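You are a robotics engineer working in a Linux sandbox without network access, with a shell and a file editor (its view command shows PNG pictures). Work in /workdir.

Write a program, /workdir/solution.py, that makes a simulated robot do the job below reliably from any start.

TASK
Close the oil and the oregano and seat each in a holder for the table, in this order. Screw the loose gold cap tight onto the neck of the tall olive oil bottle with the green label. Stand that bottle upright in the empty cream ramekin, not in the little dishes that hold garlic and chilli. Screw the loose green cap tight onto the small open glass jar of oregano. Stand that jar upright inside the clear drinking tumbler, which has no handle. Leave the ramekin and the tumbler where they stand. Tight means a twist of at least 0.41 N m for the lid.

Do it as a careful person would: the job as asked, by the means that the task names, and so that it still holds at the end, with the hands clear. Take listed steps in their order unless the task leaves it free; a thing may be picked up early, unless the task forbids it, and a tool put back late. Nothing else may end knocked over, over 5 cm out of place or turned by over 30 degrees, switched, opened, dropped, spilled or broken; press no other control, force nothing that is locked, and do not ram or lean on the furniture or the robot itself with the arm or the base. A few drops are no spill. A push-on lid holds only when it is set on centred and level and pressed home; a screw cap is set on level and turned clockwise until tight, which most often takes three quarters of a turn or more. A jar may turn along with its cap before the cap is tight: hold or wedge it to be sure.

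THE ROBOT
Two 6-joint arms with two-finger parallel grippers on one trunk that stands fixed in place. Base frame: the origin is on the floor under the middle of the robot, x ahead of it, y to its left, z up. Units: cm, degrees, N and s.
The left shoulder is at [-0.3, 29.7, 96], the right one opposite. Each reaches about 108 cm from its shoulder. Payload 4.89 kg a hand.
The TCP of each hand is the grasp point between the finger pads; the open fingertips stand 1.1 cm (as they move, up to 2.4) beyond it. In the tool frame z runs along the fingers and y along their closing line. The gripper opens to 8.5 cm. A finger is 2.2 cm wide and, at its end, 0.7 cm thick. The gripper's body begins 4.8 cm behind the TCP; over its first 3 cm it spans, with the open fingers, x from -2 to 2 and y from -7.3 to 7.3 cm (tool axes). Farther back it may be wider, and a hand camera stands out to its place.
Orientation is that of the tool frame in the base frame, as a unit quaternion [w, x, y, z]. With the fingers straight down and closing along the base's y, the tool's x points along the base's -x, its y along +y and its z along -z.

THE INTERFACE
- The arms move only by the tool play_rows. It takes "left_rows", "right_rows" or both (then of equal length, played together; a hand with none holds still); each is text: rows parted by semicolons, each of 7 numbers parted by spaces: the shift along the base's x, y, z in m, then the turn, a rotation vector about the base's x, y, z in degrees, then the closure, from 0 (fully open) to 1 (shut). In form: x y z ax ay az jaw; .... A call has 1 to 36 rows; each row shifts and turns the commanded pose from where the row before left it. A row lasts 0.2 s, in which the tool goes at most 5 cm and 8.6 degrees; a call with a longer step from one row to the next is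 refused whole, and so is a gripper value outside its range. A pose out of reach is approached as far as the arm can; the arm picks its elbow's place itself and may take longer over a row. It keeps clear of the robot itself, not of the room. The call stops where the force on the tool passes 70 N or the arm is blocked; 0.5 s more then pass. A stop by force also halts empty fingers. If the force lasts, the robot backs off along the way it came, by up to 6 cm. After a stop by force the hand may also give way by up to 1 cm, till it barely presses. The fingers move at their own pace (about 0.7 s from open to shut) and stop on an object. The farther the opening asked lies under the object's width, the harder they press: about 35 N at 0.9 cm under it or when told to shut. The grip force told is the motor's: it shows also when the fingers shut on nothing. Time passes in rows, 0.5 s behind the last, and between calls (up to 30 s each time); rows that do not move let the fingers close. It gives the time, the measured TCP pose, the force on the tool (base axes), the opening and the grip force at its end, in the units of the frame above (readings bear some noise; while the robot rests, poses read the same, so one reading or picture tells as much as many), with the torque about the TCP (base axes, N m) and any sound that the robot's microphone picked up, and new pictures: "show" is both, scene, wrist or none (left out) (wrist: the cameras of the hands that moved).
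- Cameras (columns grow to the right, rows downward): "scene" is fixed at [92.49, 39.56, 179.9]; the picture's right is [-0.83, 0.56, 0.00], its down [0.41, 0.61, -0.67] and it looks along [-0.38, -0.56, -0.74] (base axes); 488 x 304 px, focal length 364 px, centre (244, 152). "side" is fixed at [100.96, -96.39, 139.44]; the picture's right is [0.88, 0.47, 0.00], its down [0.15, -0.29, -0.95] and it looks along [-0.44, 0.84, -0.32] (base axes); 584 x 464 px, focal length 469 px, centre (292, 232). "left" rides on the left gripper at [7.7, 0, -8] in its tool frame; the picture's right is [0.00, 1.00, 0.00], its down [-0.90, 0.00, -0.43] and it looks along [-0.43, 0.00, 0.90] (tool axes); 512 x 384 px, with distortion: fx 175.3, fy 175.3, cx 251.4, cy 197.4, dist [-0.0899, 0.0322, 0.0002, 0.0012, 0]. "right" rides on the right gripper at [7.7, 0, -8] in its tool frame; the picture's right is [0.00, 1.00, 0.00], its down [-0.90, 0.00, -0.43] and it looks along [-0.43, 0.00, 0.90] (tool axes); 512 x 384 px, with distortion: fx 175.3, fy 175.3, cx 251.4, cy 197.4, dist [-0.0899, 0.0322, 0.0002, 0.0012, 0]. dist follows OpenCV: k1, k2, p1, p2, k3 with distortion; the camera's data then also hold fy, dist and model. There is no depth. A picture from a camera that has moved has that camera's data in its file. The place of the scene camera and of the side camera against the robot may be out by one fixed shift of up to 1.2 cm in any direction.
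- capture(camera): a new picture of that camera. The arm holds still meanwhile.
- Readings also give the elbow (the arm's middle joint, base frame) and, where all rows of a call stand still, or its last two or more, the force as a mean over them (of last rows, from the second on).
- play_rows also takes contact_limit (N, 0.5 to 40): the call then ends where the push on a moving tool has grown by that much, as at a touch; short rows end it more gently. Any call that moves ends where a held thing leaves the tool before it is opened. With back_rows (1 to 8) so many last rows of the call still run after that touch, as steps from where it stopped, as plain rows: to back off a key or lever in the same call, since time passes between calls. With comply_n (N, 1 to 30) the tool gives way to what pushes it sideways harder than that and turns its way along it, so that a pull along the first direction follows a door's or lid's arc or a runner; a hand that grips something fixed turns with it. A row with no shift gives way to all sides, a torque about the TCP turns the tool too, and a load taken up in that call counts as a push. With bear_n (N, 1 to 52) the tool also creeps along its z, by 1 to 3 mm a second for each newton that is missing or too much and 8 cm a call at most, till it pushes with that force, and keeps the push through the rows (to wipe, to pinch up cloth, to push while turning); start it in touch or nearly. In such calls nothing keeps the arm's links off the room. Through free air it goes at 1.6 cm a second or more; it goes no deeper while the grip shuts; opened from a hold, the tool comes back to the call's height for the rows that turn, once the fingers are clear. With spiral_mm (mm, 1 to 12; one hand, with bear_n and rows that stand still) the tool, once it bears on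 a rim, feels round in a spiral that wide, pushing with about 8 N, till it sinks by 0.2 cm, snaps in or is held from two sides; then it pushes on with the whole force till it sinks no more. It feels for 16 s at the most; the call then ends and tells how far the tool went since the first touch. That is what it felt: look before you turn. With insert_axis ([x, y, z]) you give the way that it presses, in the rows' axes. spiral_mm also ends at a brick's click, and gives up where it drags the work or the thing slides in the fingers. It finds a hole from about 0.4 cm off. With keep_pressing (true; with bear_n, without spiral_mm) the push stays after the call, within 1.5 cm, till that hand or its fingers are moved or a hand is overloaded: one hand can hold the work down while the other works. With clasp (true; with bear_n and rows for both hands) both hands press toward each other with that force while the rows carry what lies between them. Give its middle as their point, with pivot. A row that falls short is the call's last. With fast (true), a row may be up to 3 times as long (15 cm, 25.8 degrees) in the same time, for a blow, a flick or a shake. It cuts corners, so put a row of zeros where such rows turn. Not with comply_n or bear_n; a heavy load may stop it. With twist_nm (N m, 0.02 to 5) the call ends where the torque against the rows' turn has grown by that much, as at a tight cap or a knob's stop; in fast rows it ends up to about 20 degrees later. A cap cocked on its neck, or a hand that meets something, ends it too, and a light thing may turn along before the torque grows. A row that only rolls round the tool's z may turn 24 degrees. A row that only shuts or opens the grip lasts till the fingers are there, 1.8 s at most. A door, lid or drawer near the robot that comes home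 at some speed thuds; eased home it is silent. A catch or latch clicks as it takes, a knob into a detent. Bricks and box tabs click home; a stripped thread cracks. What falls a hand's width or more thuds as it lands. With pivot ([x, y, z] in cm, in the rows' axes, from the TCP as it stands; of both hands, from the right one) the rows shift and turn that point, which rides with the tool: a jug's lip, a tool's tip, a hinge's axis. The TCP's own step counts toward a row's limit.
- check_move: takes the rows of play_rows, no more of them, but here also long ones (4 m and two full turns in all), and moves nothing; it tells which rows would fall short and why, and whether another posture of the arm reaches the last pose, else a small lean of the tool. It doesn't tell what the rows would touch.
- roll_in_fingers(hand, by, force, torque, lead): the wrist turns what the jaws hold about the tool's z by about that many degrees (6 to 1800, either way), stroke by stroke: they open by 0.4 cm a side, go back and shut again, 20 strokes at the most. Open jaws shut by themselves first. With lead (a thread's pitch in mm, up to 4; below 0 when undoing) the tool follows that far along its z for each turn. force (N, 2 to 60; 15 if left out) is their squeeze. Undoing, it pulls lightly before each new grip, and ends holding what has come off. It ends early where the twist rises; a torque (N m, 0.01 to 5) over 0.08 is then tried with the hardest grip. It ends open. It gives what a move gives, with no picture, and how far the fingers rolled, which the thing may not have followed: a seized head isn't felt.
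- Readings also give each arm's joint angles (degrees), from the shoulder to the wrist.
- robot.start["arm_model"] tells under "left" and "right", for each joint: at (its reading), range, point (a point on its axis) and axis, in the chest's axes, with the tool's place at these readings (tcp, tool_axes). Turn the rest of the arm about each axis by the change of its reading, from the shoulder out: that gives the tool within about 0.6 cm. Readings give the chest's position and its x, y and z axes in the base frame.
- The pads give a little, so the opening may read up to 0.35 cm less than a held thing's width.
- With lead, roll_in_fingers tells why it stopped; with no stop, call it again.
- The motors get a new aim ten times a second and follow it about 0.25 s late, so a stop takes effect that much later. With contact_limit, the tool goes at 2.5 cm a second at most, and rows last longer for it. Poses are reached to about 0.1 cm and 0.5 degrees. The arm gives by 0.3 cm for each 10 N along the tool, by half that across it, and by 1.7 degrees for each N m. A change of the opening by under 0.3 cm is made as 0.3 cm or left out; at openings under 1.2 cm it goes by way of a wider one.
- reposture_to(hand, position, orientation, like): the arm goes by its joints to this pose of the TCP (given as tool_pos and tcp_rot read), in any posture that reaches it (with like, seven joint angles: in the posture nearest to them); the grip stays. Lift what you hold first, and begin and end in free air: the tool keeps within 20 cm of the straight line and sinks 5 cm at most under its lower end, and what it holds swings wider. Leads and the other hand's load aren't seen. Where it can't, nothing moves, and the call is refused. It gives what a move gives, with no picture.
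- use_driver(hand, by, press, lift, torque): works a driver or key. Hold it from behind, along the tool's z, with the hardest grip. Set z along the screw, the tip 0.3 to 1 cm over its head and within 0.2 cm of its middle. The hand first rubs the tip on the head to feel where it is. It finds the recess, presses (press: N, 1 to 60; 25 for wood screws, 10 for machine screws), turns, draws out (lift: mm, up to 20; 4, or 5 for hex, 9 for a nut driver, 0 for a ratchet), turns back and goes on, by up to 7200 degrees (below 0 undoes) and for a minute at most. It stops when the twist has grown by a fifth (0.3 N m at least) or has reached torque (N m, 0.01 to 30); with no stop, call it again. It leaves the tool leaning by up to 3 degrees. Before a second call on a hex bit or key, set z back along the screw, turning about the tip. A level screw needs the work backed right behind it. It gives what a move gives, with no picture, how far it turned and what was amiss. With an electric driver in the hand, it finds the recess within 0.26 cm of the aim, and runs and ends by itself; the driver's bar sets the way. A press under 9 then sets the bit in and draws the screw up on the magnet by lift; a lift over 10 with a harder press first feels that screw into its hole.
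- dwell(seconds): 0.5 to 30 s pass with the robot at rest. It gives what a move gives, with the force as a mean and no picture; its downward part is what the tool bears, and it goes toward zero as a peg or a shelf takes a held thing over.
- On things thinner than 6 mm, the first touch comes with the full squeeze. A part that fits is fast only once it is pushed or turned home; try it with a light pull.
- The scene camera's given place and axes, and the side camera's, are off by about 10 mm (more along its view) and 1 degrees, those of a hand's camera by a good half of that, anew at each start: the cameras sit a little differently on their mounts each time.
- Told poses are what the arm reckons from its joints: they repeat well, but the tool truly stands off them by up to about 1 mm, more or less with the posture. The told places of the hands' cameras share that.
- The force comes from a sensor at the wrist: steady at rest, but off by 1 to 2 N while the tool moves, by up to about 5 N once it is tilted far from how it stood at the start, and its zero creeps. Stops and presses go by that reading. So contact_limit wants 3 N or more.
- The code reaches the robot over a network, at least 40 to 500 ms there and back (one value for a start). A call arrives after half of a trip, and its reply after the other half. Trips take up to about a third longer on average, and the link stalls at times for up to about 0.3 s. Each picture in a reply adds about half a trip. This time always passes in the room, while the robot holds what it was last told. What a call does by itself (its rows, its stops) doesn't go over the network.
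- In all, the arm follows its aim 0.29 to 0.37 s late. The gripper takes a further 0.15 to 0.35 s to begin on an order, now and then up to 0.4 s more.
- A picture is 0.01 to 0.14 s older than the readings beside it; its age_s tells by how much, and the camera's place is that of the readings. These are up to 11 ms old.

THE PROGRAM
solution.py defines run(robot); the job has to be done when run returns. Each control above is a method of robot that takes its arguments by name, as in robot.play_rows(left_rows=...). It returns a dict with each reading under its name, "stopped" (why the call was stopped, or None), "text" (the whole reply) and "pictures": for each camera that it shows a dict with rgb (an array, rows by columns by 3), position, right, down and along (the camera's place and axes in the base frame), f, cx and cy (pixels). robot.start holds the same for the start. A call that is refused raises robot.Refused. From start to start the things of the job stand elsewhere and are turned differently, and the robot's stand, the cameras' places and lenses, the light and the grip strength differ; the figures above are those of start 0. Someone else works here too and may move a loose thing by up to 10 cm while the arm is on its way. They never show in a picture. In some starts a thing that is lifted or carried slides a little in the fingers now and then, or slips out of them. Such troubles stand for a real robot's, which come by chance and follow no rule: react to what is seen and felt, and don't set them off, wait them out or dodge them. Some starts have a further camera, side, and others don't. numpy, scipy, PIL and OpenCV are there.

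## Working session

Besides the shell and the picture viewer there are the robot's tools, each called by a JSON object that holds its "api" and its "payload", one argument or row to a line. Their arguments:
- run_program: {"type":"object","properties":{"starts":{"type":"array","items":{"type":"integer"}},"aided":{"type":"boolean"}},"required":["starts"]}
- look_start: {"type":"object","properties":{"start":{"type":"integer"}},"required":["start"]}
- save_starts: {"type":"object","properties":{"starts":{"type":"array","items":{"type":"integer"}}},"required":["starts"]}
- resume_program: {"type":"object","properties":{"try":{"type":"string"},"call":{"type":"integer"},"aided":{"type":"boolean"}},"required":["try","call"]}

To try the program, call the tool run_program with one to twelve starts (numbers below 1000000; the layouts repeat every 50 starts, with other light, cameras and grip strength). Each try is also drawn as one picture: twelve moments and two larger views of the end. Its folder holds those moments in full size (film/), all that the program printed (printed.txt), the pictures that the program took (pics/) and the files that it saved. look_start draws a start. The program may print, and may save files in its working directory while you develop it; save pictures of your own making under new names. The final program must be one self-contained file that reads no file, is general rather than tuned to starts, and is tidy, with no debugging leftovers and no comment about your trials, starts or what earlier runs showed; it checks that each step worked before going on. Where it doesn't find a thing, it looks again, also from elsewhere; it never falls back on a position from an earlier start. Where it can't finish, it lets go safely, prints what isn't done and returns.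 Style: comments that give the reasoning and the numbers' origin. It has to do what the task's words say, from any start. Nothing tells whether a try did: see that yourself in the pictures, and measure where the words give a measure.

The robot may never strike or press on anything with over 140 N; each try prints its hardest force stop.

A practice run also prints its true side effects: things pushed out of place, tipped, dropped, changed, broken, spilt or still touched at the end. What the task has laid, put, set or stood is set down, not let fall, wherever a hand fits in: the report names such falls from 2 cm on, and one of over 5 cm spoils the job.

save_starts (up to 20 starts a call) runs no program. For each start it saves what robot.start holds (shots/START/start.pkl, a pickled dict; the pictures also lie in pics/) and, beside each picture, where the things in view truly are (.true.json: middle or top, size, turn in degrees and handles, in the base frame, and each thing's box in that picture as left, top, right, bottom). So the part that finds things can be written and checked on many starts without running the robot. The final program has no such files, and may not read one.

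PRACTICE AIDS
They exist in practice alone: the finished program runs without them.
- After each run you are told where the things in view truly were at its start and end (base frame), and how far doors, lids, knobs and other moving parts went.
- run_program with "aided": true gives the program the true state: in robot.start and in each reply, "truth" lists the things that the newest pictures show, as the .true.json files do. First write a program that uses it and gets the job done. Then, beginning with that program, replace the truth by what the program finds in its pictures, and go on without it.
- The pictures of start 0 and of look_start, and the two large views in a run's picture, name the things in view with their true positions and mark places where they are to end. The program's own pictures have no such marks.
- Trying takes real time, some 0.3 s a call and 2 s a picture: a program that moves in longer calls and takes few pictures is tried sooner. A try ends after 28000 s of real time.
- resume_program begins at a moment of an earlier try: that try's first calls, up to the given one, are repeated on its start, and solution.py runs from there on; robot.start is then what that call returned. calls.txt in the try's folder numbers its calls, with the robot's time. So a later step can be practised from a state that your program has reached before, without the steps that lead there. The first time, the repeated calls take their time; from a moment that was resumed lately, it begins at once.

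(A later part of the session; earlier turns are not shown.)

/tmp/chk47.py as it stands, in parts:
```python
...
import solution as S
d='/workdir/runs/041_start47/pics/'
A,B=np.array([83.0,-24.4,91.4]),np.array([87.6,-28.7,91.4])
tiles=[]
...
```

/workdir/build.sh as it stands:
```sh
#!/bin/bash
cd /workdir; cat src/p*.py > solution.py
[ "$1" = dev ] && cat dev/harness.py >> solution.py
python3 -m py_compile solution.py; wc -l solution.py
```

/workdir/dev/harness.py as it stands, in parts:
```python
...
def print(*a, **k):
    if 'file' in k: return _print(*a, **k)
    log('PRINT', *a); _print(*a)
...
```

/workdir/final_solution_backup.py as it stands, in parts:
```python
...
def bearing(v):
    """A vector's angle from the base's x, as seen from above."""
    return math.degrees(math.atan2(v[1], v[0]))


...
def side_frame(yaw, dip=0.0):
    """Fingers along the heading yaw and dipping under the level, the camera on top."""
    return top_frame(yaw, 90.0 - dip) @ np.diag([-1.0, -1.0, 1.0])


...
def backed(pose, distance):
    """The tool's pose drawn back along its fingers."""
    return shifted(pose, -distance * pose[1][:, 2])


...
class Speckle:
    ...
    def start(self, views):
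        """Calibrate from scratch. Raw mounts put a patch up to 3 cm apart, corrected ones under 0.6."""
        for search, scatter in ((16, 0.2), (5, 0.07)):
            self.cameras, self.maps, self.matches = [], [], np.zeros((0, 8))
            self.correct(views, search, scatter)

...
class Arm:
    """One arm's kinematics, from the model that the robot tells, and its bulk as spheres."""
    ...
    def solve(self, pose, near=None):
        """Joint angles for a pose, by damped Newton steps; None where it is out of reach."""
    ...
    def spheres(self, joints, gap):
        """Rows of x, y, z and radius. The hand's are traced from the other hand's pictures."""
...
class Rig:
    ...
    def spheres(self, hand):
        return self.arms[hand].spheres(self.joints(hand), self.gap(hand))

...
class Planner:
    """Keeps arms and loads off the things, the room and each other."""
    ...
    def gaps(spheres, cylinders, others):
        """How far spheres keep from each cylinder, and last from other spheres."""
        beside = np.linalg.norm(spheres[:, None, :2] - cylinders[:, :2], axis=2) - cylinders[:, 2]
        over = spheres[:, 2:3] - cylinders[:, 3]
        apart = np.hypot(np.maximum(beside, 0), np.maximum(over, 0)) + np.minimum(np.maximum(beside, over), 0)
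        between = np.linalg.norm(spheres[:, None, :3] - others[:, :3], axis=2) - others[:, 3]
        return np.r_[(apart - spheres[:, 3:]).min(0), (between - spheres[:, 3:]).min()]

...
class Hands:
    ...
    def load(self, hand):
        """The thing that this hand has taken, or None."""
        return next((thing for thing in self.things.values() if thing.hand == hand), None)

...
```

{"api": "run_program", "payload": {
  "starts": [502,508,515,519,524,530,533,539,544,547]
}}

```text
start 502: the program ran to its end; ended at 642 s after 242 calls; force stops 0; side effects: none; picture: runs/076_start502/film.png
truly, at the start (base frame, cm): olive oil bottle middle [69.1, 10.1, 105.8], turned -22.0 degrees; ramekin middle [86.6, 21.4, 93.7], turned 93.0 degrees; spice jar middle [67.7, -24.6, 96.4], turned 114.0 degrees; tumbler middle [77.0, -26.8, 96.0], turned -4.0 degrees
truly, at the end (base frame, cm): olive oil bottle middle [86.4, 21.3, 106.6], turned -5.0 degrees; ramekin middle [86.5, 21.4, 93.7], turned 92.0 degrees; spice jar middle [72.6, -32.3, 97.6], turned 96.0 degrees; tumbler middle [72.9, -31.2, 96.0], turned -6.0 degrees; lid middle [72.6, -32.3, 102.0], turned 99.0 degrees; lid middle [86.4, 21.3, 120.4], turned 87.0 degrees
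truly, parts that move: top drawer slides from 0 (shut) to 575 (open) mm: 0 at the start, 0 to 0 on the way, 0 at the end; back left burner knob turns from 0 (shut) to 165 (open) degrees: 0 at the start, 0 to 0 on the way, 0 at the end; second drawer slides from 0 (shut) to 575 (open) mm: 0 at the start, 0 to 0 on the way, 0 at the end; kitchen scale tare button slides from 0 (shut) to 2 (open) mm: -0 at the start, -0 to -0 on the way, -0 at the end
Trouble in screwing the gold cap onto the bottle: the bottle is not found.
Both are closed and stand in their holders.

start 508: the program ran to its end; ended at 570 s after 211 calls; force stops 0; side effects: none; picture: runs/076_start508/film.png
truly, at the start (base frame, cm): olive oil bottle middle [75.8, 11.7, 105.8], turned 67.0 degrees; ramekin middle [82.6, 43.3, 93.7], turned -107.0 degrees; spice jar middle [83.0, -8.1, 96.4], turned -68.0 degrees; tumbler middle [69.7, -19.8, 96.0], turned 144.0 degrees
truly, at the end (base frame, cm): olive oil bottle middle [82.6, 43.3, 106.6], turned 104.0 degrees; ramekin middle [82.6, 43.3, 93.7], turned -107.0 degrees; spice jar middle [69.6, -19.6, 97.6], turned -68.0 degrees; tumbler middle [69.7, -19.8, 96.0], turned 144.0 degrees; lid middle [82.6, 43.3, 120.3], turned 49.0 degrees; lid middle [69.6, -19.6, 102.0], turned -31.0 degrees
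truly, parts that move: back left burner knob turns from 0 (shut) to 165 (open) degrees: 0 at the start, 0 to 0 on the way, 0 at the end; top drawer slides from 0 (shut) to 575 (open) mm: 0 at the start, 0 to 0 on the way, 0 at the end; front left burner knob turns from 0 (shut) to 165 (open) degrees: 0 at the start, 0 to 0 on the way, 0 at the end; second drawer slides from 0 (shut) to 575 (open) mm: 0 at the start, 0 to 0 on the way, 0 at the end; kitchen scale tare button slides from 0 (shut) to 2 (open) mm: -0 at the start, -0 to -0 on the way, -0 at the end
Both are closed and stand in their holders.

start 515: the program ran to its end; ended at 646 s after 218 calls; force stops 0; side effects: none; picture: runs/076_start515/film.png
truly, at the start (base frame, cm): olive oil bottle middle [82.8, -2.3, 105.8], turned 26.0 degrees; ramekin middle [79.5, 40.9, 93.7], turned -108.0 degrees; spice jar middle [78.1, -15.2, 96.4], turned 19.0 degrees; tumbler middle [77.4, -36.4, 96.0], turned -146.0 degrees
truly, at the end (base frame, cm): olive oil bottle middle [79.4, 40.9, 106.6], turned 11.0 degrees; ramekin middle [79.5, 40.8, 93.7], turned -108.0 degrees; spice jar middle [77.2, -36.4, 97.6], turned -14.0 degrees; tumbler middle [77.4, -36.4, 96.0], turned -146.0 degrees; lid middle [79.4, 40.9, 120.3], turned 81.0 degrees; lid middle [77.2, -36.4, 102.0], turned 73.0 degrees
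truly, parts that move: back left burner knob turns from 0 (shut) to 165 (open) degrees: 0 at the start, 0 to 0 on the way, 0 at the end; top drawer slides from 0 (shut) to 575 (open) mm: 0 at the start, 0 to 0 on the way, 0 at the end; second drawer slides from 0 (shut) to 575 (open) mm: 0 at the start, 0 to 0 on the way, 0 at the end; kitchen scale tare button slides from 0 (shut) to 2 (open) mm: -0 at the start, -0 to -0 on the way, -0 at the end
Both are closed and stand in their holders.

start 519: the program ran to its end; ended at 557 s after 207 calls; force stops 0; side effects: none; picture: runs/076_start519/film.png
truly, at the start (base frame, cm): olive oil bottle middle [75.6, 11.0, 105.8], turned 173.0 degrees; ramekin middle [77.5, 21.3, 93.7], turned 161.0 degrees; spice jar middle [73.9, -14.9, 96.4], turned 127.0 degrees; tumbler middle [82.4, -29.0, 96.0], turned 54.0 degrees
truly, at the end (base frame, cm): olive oil bottle middle [77.4, 21.3, 106.6], turned 176.0 degrees; ramekin middle [77.5, 21.3, 93.7], turned 161.0 degrees; spice jar middle [82.4, -28.8, 97.6], turned 104.0 degrees; tumbler middle [82.4, -29.0, 96.0], turned 54.0 degrees; lid middle [77.4, 21.3, 120.3], turned 25.0 degrees; lid middle [82.4, -28.8, 102.0], turned 87.0 degrees
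truly, parts that move: back left burner knob turns from 0 (shut) to 165 (open) degrees: 0 at the start, 0 to 0 on the way, 0 at the end; top drawer slides from 0 (shut) to 575 (open) mm: 0 at the start, 0 to 0 on the way, 0 at the end; second drawer slides from 0 (shut) to 575 (open) mm: 0 at the start, 0 to 0 on the way, 0 at the end
Both are closed and stand in their holders.

start 524: the program ran to its end; ended at 598 s after 233 calls; force stops 0; side effects: none; picture: runs/076_start524/film.png
truly, at the start (base frame, cm): olive oil bottle middle [75.5, -6.4, 105.8], turned -9.0 degrees; ramekin middle [79.8, 33.4, 93.7], turned 18.0 degrees; spice jar middle [94.8, -24.8, 96.4], turned 100.0 degrees; tumbler middle [86.8, -12.0, 96.0], turned -22.0 degrees
truly, at the end (base frame, cm): olive oil bottle middle [79.6, 33.4, 106.6], turned 0.0 degrees; ramekin middle [79.7, 33.4, 93.7], turned 18.0 degrees; spice jar middle [86.7, -11.9, 97.6], turned 104.0 degrees; tumbler middle [86.8, -12.0, 96.0], turned -22.0 degrees; lid middle [79.6, 33.4, 120.3], turned 48.0 degrees
truly, parts that move: top drawer slides from 0 (shut) to 575 (open) mm: 0 at the start, 0 to 0 on the way, 0 at the end; second drawer slides from 0 (shut) to 575 (open) mm: 0 at the start, 0 to 0 on the way, 0 at the end; kitchen scale tare button slides from 0 (shut) to 2 (open) mm: -0 at the start, -0 to -0 on the way, -0 at the end; back left burner knob turns from 0 (shut) to 165 (open) degrees: 0 at the start, 0 to 0 on the way, 0 at the end
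Both are closed and stand in their holders.

start 530: the program ran to its end; ended at 611 s after 255 calls; force stops 0; side effects: none; picture: runs/076_start530/film.png
truly, at the start (base frame, cm): olive oil bottle middle [76.3, 6.0, 105.8], turned -43.0 degrees; ramekin middle [73.5, 17.9, 93.7], turned 16.0 degrees; spice jar middle [93.2, -19.9, 96.4], turned 101.0 degrees; tumbler middle [70.7, -20.8, 96.0], turned -145.0 degrees
truly, at the end (base frame, cm): olive oil bottle middle [73.3, 18.0, 106.6], turned -12.0 degrees; ramekin middle [73.4, 18.0, 93.7], turned 17.0 degrees; spice jar middle [70.5, -20.6, 97.6], turned 79.0 degrees; tumbler middle [70.7, -20.8, 96.0], turned -145.0 degrees; lid middle [73.3, 18.0, 120.3], turned 25.0 degrees; lid middle [70.5, -20.6, 102.0], turned 6.0 degrees
truly, parts that move: back left burner knob turns from 0 (shut) to 165 (open) degrees: 0 at the start, 0 to 0 on the way, 0 at the end; front left burner knob turns from 0 (shut) to 165 (open) degrees: 0 at the start, 0 to 0 on the way, 0 at the end; oven knob turns from 0 (shut) to 265 (open) degrees: 0 at the start, 0 to 0 on the way, 0 at the end; top drawer slides from 0 (shut) to 575 (open) mm: 0 at the start, 0 to 0 on the way, 0 at the end; second drawer slides from 0 (shut) to 575 (open) mm: 0 at the start, 0 to 0 on the way, 0 at the end
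Both are closed and stand in their holders.

start 533: the program ran to its end; ended at 549 s after 209 calls; force stops 0; side effects: none; picture: runs/076_start533/film.png
truly, at the start (base frame, cm): olive oil bottle middle [76.6, 5.5, 105.8], turned 153.0 degrees; ramekin middle [60.3, 32.4, 93.7], turned -44.0 degrees; spice jar middle [71.7, -19.3, 96.4], turned 7.0 degrees; tumbler middle [72.9, -48.0, 96.0], turned 97.0 degrees
truly, at the end (base frame, cm): olive oil bottle middle [60.3, 32.4, 106.6], turned -177.0 degrees; ramekin middle [60.3, 32.4, 93.7], turned -44.0 degrees; spice jar middle [72.7, -47.9, 97.6], turned -9.0 degrees; tumbler middle [72.9, -48.0, 96.0], turned 97.0 degrees; lid middle [60.3, 32.4, 120.4], turned 127.0 degrees; lid middle [72.7, -47.9, 102.0], turned 119.0 degrees
truly, parts that move: kitchen scale tare button slides from 0 (shut) to 2 (open) mm: -0 at the start, -0 to -0 on the way, -0 at the end; top drawer slides from 0 (shut) to 575 (open) mm: 0 at the start, 0 to 0 on the way, 0 at the end; second drawer slides from 0 (shut) to 575 (open) mm: 0 at the start, 0 to 0 on the way, 0 at the end; back left burner knob turns from 0 (shut) to 165 (open) degrees: 0 at the start, 0 to 0 on the way, 0 at the end
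Both are closed and stand in their holders.

start 539: the program ran to its end; ended at 624 s after 216 calls; force stops 0; side effects: none; picture: runs/076_start539/film.png
truly, at the start (base frame, cm): olive oil bottle middle [79.6, 14.3, 105.8], turned -96.0 degrees; ramekin middle [70.3, 19.5, 93.7], turned 87.0 degrees; spice jar middle [83.4, -29.0, 96.4], turned 83.0 degrees; tumbler middle [71.1, -41.5, 96.0], turned 105.0 degrees
truly, at the end (base frame, cm): olive oil bottle middle [70.4, 19.6, 106.6], turned -102.0 degrees; ramekin middle [70.3, 19.5, 93.7], turned 87.0 degrees; spice jar middle [70.9, -41.1, 97.6], turned 75.0 degrees; tumbler middle [71.1, -41.5, 96.0], turned 105.0 degrees; lid middle [70.4, 19.6, 120.3], turned -12.0 degrees; lid middle [70.9, -41.1, 102.0], turned 97.0 degrees
truly, parts that move: back left burner knob turns from 0 (shut) to 165 (open) degrees: 0 at the start, 0 to 0 on the way, 0 at the end; top drawer slides from 0 (shut) to 575 (open) mm: 0 at the start, 0 to 0 on the way, 0 at the end; second drawer slides from 0 (shut) to 575 (open) mm: 0 at the start, 0 to 0 on the way, 0 at the end; front left burner knob turns from 0 (shut) to 165 (open) degrees: 0 at the start, 0 to 0 on the way, 0 at the end
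Both are closed and stand in their holders.

start 544: the program ran to its end; ended at 529 s after 209 calls; force stops 0; side effects: none; picture: runs/076_start544/film.png
truly, at the start (base frame, cm): olive oil bottle middle [73.2, 18.8, 105.8], turned 132.0 degrees; ramekin middle [66.9, 32.0, 93.7], turned 4.0 degrees; spice jar middle [82.3, -19.3, 96.4], turned 152.0 degrees; tumbler middle [70.5, -30.2, 96.0], turned 50.0 degrees
truly, at the end (base frame, cm): olive oil bottle middle [66.9, 32.0, 106.6], turned -180.0 degrees; ramekin middle [66.9, 32.0, 93.7], turned 4.0 degrees; spice jar middle [70.1, -29.5, 97.6], turned 134.0 degrees; tumbler middle [70.5, -30.2, 96.0], turned 50.0 degrees; lid middle [66.9, 32.0, 120.3], turned 144.0 degrees; lid middle [70.1, -29.5, 102.0], turned 88.0 degrees
truly, parts that move: kitchen scale tare button slides from 0 (shut) to 2 (open) mm: -0 at the start, -0 to -0 on the way, -0 at the end; back left burner knob turns from 0 (shut) to 165 (open) degrees: 0 at the start, 0 to 0 on the way, 0 at the end; top drawer slides from 0 (shut) to 575 (open) mm: 0 at the start, 0 to 0 on the way, 0 at the end; second drawer slides from 0 (shut) to 575 (open) mm: 0 at the start, 0 to 0 on the way, 0 at the end
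Both are closed and stand in their holders.

start 547: the program ran to its end; ended at 576 s after 204 calls; force stops 0; side effects: none; picture: runs/076_start547/film.png
truly, at the start (base frame, cm): olive oil bottle middle [71.3, 7.6, 105.8], turned -84.0 degrees; ramekin middle [86.1, 26.2, 93.7], turned -169.0 degrees; spice jar middle [73.1, -26.5, 96.4], turned -132.0 degrees; tumbler middle [83.0, -24.4, 96.0], turned 141.0 degrees
truly, at the end (base frame, cm): olive oil bottle middle [86.0, 26.2, 106.6], turned -94.0 degrees; ramekin middle [86.1, 26.2, 93.7], turned -169.0 degrees; spice jar middle [82.9, -24.4, 97.6], turned -160.0 degrees; tumbler middle [83.0, -24.4, 96.0], turned 141.0 degrees; lid middle [86.0, 26.2, 120.4], turned 94.0 degrees
truly, parts that move: top drawer slides from 0 (shut) to 575 (open) mm: 0 at the start, 0 to 0 on the way, 0 at the end; back left burner knob turns from 0 (shut) to 165 (open) degrees: 0 at the start, 0 to 0 on the way, 0 at the end; second drawer slides from 0 (shut) to 575 (open) mm: 0 at the start, 0 to 0 on the way, 0 at the end; kitchen scale tare button slides from 0 (shut) to 2 (open) mm: -0 at the start, -0 to -0 on the way, -0 at the end
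Both are closed and stand in their holders.
```

```bash
cd /workdir && python3 - <<'EOF'
import cv2, glob, numpy as np
tiles=[]
for s in (502,508,515,519,524,530,533,539,544,547):
    f=sorted(glob.glob(f'runs/076_start{s}/pics/*_right.png'))[-1]
    t=cv2.resize(cv2.imread(f)[70:300,141:371],(256,256)); cv2.putText(t,str(s),(3,16),0,0.6,(255,255,255),2); tiles.append(t)
cv2.imwrite('v/ends.png',np.vstack([np.hstack(tiles[:5]),np.hstack(tiles[5:])]))
EOF
sed -e 's#041_start47#076_start502#; s#\[83.0,-24.4,91.4\]#[77.0,-26.8,91.4]#; s#\[87.6,-28.7,91.4\]#[72.9,-31.2,91.4]#; s#t47.png#t502.png#' /tmp/chk47.py > /tmp/chk502.py; python3 /tmp/chk502.py | awk '$3<56 && ($7>0.45 || $11>0.45)'; for s in 502 508 515 519 524 530 533 539 544 547; do echo -n "$s rolls: "; grep roll_in runs/076_start$s/calls.txt | awk '{printf "%s ",$1}'; echo -n " | "; done; echo; grep capture runs/076_start502/calls.txt | awk '{printf "%s:%s ",$1,$2}'; echo; ls runs/076_start502/pics/*.png | xargs -n1 basename | cut -c1-5 | tr '\n' ' '
```

```text
003_right.png dist 55  at first place 0.53  at last place 0.13
007_right.png dist 45  at first place 0.81  at last place 0.14
010_right.png dist 44  at first place 0.76  at last place 0.07
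014_right.png dist 43  at first place 0.83  at last place 0.13
017_right.png dist 49  at first place 0.67  at last place 0.15
021_right.png dist 53  at first place 0.46  at last place 0.08
033_right.png dist 45  at first place 0.79  at last place 0.16
036_right.png dist 45  at first place 0.78  at last place 0.08
040_right.png dist 45  at first place 0.78  at last place 0.27
043_right.png dist 50  at first place 0.66  at last place 0.14
057_left.png dist 49  at first place 0.52  at last place 0.00
081_right.png dist 39  at first place 0.66  at last place 0.18
100_left.png dist 32  at first place 0.54  at last place 0.13
102_left.png dist 34  at first place 0.56  at last place 0.13
105_left.png dist 30  at first place 0.50  at last place 0.14
181_right.png dist 32  at first place 0.81  at last place 0.04
183_right.png dist 29  at first place 0.66  at last place 0.26
187_right.png dist 29  at first place 0.62  at last place 0.19
189_right.png dist 22  at first place 0.90  at last place 0.33
204_left.png dist 37  at first place 0.52  at last place 0.07
208_left.png dist 37  at first place 0.51  at last place 0.07
244_right.png dist 27  at first place 0.17  at last place 0.87
247_right.png dist 26  at first place 0.09  at last place 0.94
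249_right.png dist 28  at first place 0.12  at last place 0.85
251_right.png dist 27  at first place 0.10  at last place 0.83
253_right.png dist 29  at first place 0.14  at last place 0.89
258_right.png dist 30  at first place 0.09  at last place 0.86
260_right.png dist 32  at first place 0.22  at last place 0.66
269_right.png dist 31  at first place 0.24  at last place 0.71
275_right.png dist 28  at first place 0.12  at last place 0.73
277_right.png dist 29  at first place 0.15  at last place 0.87
502 rolls: 107 199  | 508 rolls: 89 173  | 515 rolls: 83 180  | 519 rolls: 77 171  | 524 rolls: 89 195  | 530 rolls: 107 216  | 533 rolls: 83 171  | 539 rolls: 88 180  | 544 rolls: 93 174  | 547 rolls: 83 166  | 
2:2.4 3:2.7 5:5.2 6:5.5 8:8.1 9:8.4 11:11.3 12:11.6 14:15.9 15:16.2 17:19.8 18:20.1 23:40.5 24:40.7 26:43.3 27:43.5 29:46.1 30:46.4 32:49.3 33:49.6 35:54.0 36:54.2 38:57.8 39:58.0 44:82.7 46:86.2 48:89.7 54:102.0 64:155.3 66:158.8 68:161.9 80:216.2 82:218.8 84:221.4 114:308.9 122:352.5 124:356.0 127:361.9 129:365.3 131:368.7 137:380.1 147:406.5 149:409.9 152:416.6 154:420.2 157:425.7 159:429.2 161:433.2 173:461.3 175:463.9 177:466.4 179:469.0 210:572.0 212:575.6 214:578.5 216:582.0 218:587.4 221:593.4 223:597.1 225:601.5 233:618.7 239:634.6 241:638.2 
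000_l 000_r 000_s 000_s 002_l 003_r 006_l 007_r 009_l 010_r 013_l 014_r 016_l 017_r 020_l 021_r 028_l 029_r 032_l 033_r 035_l 036_r 039_l 040_r 042_l 043_r 046_l 047_r 054_l 057_l 059_l 067_r 081_r 083_r 085_r 100_l 102_l 105_l 139_r 148_l 150_l 154_l 156_l 158_l 164_r 176_l 178_l 181_r 183_r 187_r 189_r 191_r 204_l 206_l 208_l 210_l 244_r 247_r 249_r 251_r 253_r 256_r 258_r 260_r 269_r 275_r 277_r 
```

View /workdir/v/ends.png

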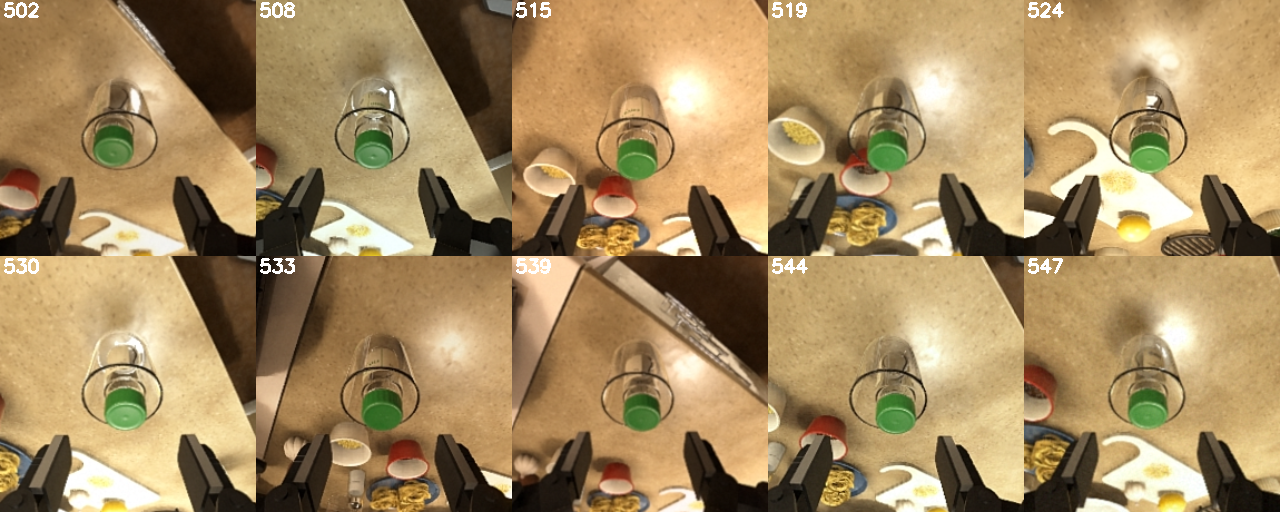

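```bash
cd /workdir && sed -n 179,190p runs/076_start502/calls.txt | tr '\n' ';'; cat > solution.py <<'EOF'
def run(robot):
    s = robot.start
    print({k: s.get(k) for k in ("clock", "left_tool_pos", "right_tool_pos", "left_finger_gap", "left_force")})
EOF
```

```text
179 469.0 s capture;180 470.8 s play_rows;181 475.3 s play_rows;182 476.7 s play_rows;183 478.2 s play_rows;184 480.3 s play_rows;185 481.7 s play_rows;186 490.5 s play_rows;187 495.2 s play_rows;188 498.4 s play_rows;189 500.1 s play_rows;190 501.7 s play_rows;
```

{"api": "resume_program", "payload": {
  "try": "076_start502",
  "call": 181
}}

```text
start 502: the program ran to its end; ended at 475 s after 0 calls; force stops 0; side effects: spice jar/cap is still touched; picture: runs/077_start502/film.png
truly, at the start (base frame, cm): olive oil bottle middle [69.1, 10.1, 105.8], turned -22.0 degrees; ramekin middle [86.6, 21.4, 93.7], turned 93.0 degrees; spice jar middle [67.7, -24.6, 96.4], turned 114.0 degrees; tumbler middle [77.0, -26.8, 96.0], turned -4.0 degrees
truly, at the end (base frame, cm): olive oil bottle middle [86.4, 21.3, 106.6], turned -5.0 degrees; ramekin middle [86.5, 21.4, 93.7], turned 92.0 degrees; spice jar middle [67.7, -24.6, 96.4], turned 114.0 degrees; tumbler middle [72.9, -31.2, 96.0], turned -6.0 degrees; lid middle [75.0, -15.0, 92.3], turned -180.0 degrees; top drawer middle [95.2, -27.9, 78.5], slid to 0.0 (shut 0.0, open 57.5); chilli dish middle [98.5, -33.0, 93.7], turned -90.0 degrees; chopping board middle [104.7, 1.0, 92.0], turned -87.0 degrees; fettuccine nest middle [110.3, -22.5, 93.7], turned 10.0 degrees; garlic bulb middle [109.5, 0.0, 95.2], turned -90.0 degrees; garlic dish middle [99.5, -45.0, 93.7], turned -90.0 degrees; second drawer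 middle [95.2, -27.9, 63.9], slid to 0.0 (shut 0.0, open 57.5); lemon middle [106.0, 11.0, 95.4], turned -60.0 degrees; blue plate middle [115.0, -22.5, 92.2], turned -90.0 degrees; fettuccine nest middle [117.3, -18.5, 93.7], turned -40.0 degrees; salt shaker middle [112.0, -37.5, 95.8], turned -90.0 degrees
truly, parts that move: top drawer slides from 0 (shut) to 575 (open) mm: 0 at the start, 0 to 0 on the way, 0 at the end; back left burner knob turns from 0 (shut) to 165 (open) degrees: 0 at the start, 0 to 0 on the way, 0 at the end; second drawer slides from 0 (shut) to 575 (open) mm: 0 at the start, 0 to 0 on the way, 0 at the end
{'clock': 475.3, 'left_tool_pos': [67.35, -24.38, 97.62], 'right_tool_pos': [75.03, -15.03, 94.05], 'left_finger_gap': 6.77, 'left_force': [0.7, 2.3, -4.2]}
```

{"api": "resume_program", "payload": {
  "try": "076_start502",
  "call": 182
}}

```text
start 502: the program ran to its end; ended at 477 s after 0 calls; force stops 0; side effects: spice jar/cap is still touched; picture: runs/078_start502/film.png
truly, at the start (base frame, cm): olive oil bottle middle [69.1, 10.1, 105.8], turned -22.0 degrees; ramekin middle [86.6, 21.4, 93.7], turned 93.0 degrees; spice jar middle [67.7, -24.6, 96.4], turned 114.0 degrees; tumbler middle [77.0, -26.8, 96.0], turned -4.0 degrees
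truly, at the end (base frame, cm): olive oil bottle middle [86.4, 21.3, 106.6], turned -5.0 degrees; ramekin middle [86.5, 21.4, 93.7], turned 92.0 degrees; spice jar middle [67.7, -24.6, 96.4], turned 114.0 degrees; tumbler middle [72.9, -31.2, 96.0], turned -6.0 degrees; lid middle [75.0, -15.0, 92.3], turned -180.0 degrees; top drawer middle [95.2, -27.9, 78.5], slid to 0.0 (shut 0.0, open 57.5); chilli dish middle [98.5, -33.0, 93.7], turned -90.0 degrees; chopping board middle [104.7, 1.0, 92.0], turned -87.0 degrees; fettuccine nest middle [110.3, -22.5, 93.7], turned 10.0 degrees; garlic bulb middle [109.5, 0.0, 95.2], turned -90.0 degrees; garlic dish middle [99.5, -45.0, 93.7], turned -90.0 degrees; second drawer middle [95.2, -27.9, 63.9], slid to 0.0 (shut 0.0, open 57.5); lemon middle [106.0, 11.0, 95.4], turned -60.0 degrees; blue plate middle [115.0, -22.5, 92.2], turned -90.0 degrees; fettuccine nest middle [117.3, -18.5, 93.7], turned -40.0 degrees; salt shaker middle [112.0, -37.5, 95.8], turned -90.0 degrees
truly, parts that move: top drawer slides from 0 (shut) to 575 (open) mm: 0 at the start, 0 to 0 on the way, 0 at the end; second drawer slides from 0 (shut) to 575 (open) mm: 0 at the start, 0 to 0 on the way, 0 at the end
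{'clock': 476.7, 'left_tool_pos': [67.55, -24.4, 97.71], 'right_tool_pos': [75.06, -15.04, 94.05], 'left_finger_gap': 6.77, 'left_force': [0.9, 2.2, -3.9]}
```

```bash
cd /workdir && ./build.sh && md5sum solution.py runs/076_start502/solution.py
```

```text
1835 solution.py
a5e7d3244be27b07effc7ecadfa29a44  solution.py
a5e7d3244be27b07effc7ecadfa29a44  runs/076_start502/solution.py
```

```bash
cd /workdir && python3 - <<'EOF'
import numpy as np, pickle, glob, json, solution as S
arm=S.Arm(pickle.load(open(sorted(glob.glob('shots/*/start.pkl'))[0],'rb')),'left')
yaw=S.bearing(json.load(open('runs/076_start502/pics/210_left.json'))['along'])
end=(np.array([67.55,-24.4,97.71]),S.side_frame(yaw,4))
cyl=np.array([[77.0,-26.8,4.0,100.6]])
print('heading',round(yaw),'least gap to the tumbler at its first place',round(min(S.Planner.gaps(arm.spheres(arm.solve(S.backed(end,d)),6.77),cyl,np.array([[0,0,-500,1.]]))[0] for d in range(10)),1))
EOF
md5sum solution.py runs/076_start547/solution.py; grep -n -i "truth\|pickle\|open(\|trial\|start [0-9]" solution.py; tail -3 solution.py
```

```text
heading -37 least gap to the tumbler at its first place 3.2
a5e7d3244be27b07effc7ecadfa29a44  solution.py
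a5e7d3244be27b07effc7ecadfa29a44  runs/076_start547/solution.py

def run(robot):
    Job(robot).do()
```

```bash
cd /workdir && md5sum solution.py final_solution_backup.py && wc -l solution.py && python3 -c "import ast;ast.parse(open('solution.py').read());print('syntax ok')" && grep -nE "open\(|truth|pickle|imwrite|\.save\(" solution.py | head
```

```text
a5e7d3244be27b07effc7ecadfa29a44  solution.py
a5e7d3244be27b07effc7ecadfa29a44  final_solution_backup.py
1835 solution.py
syntax ok
```

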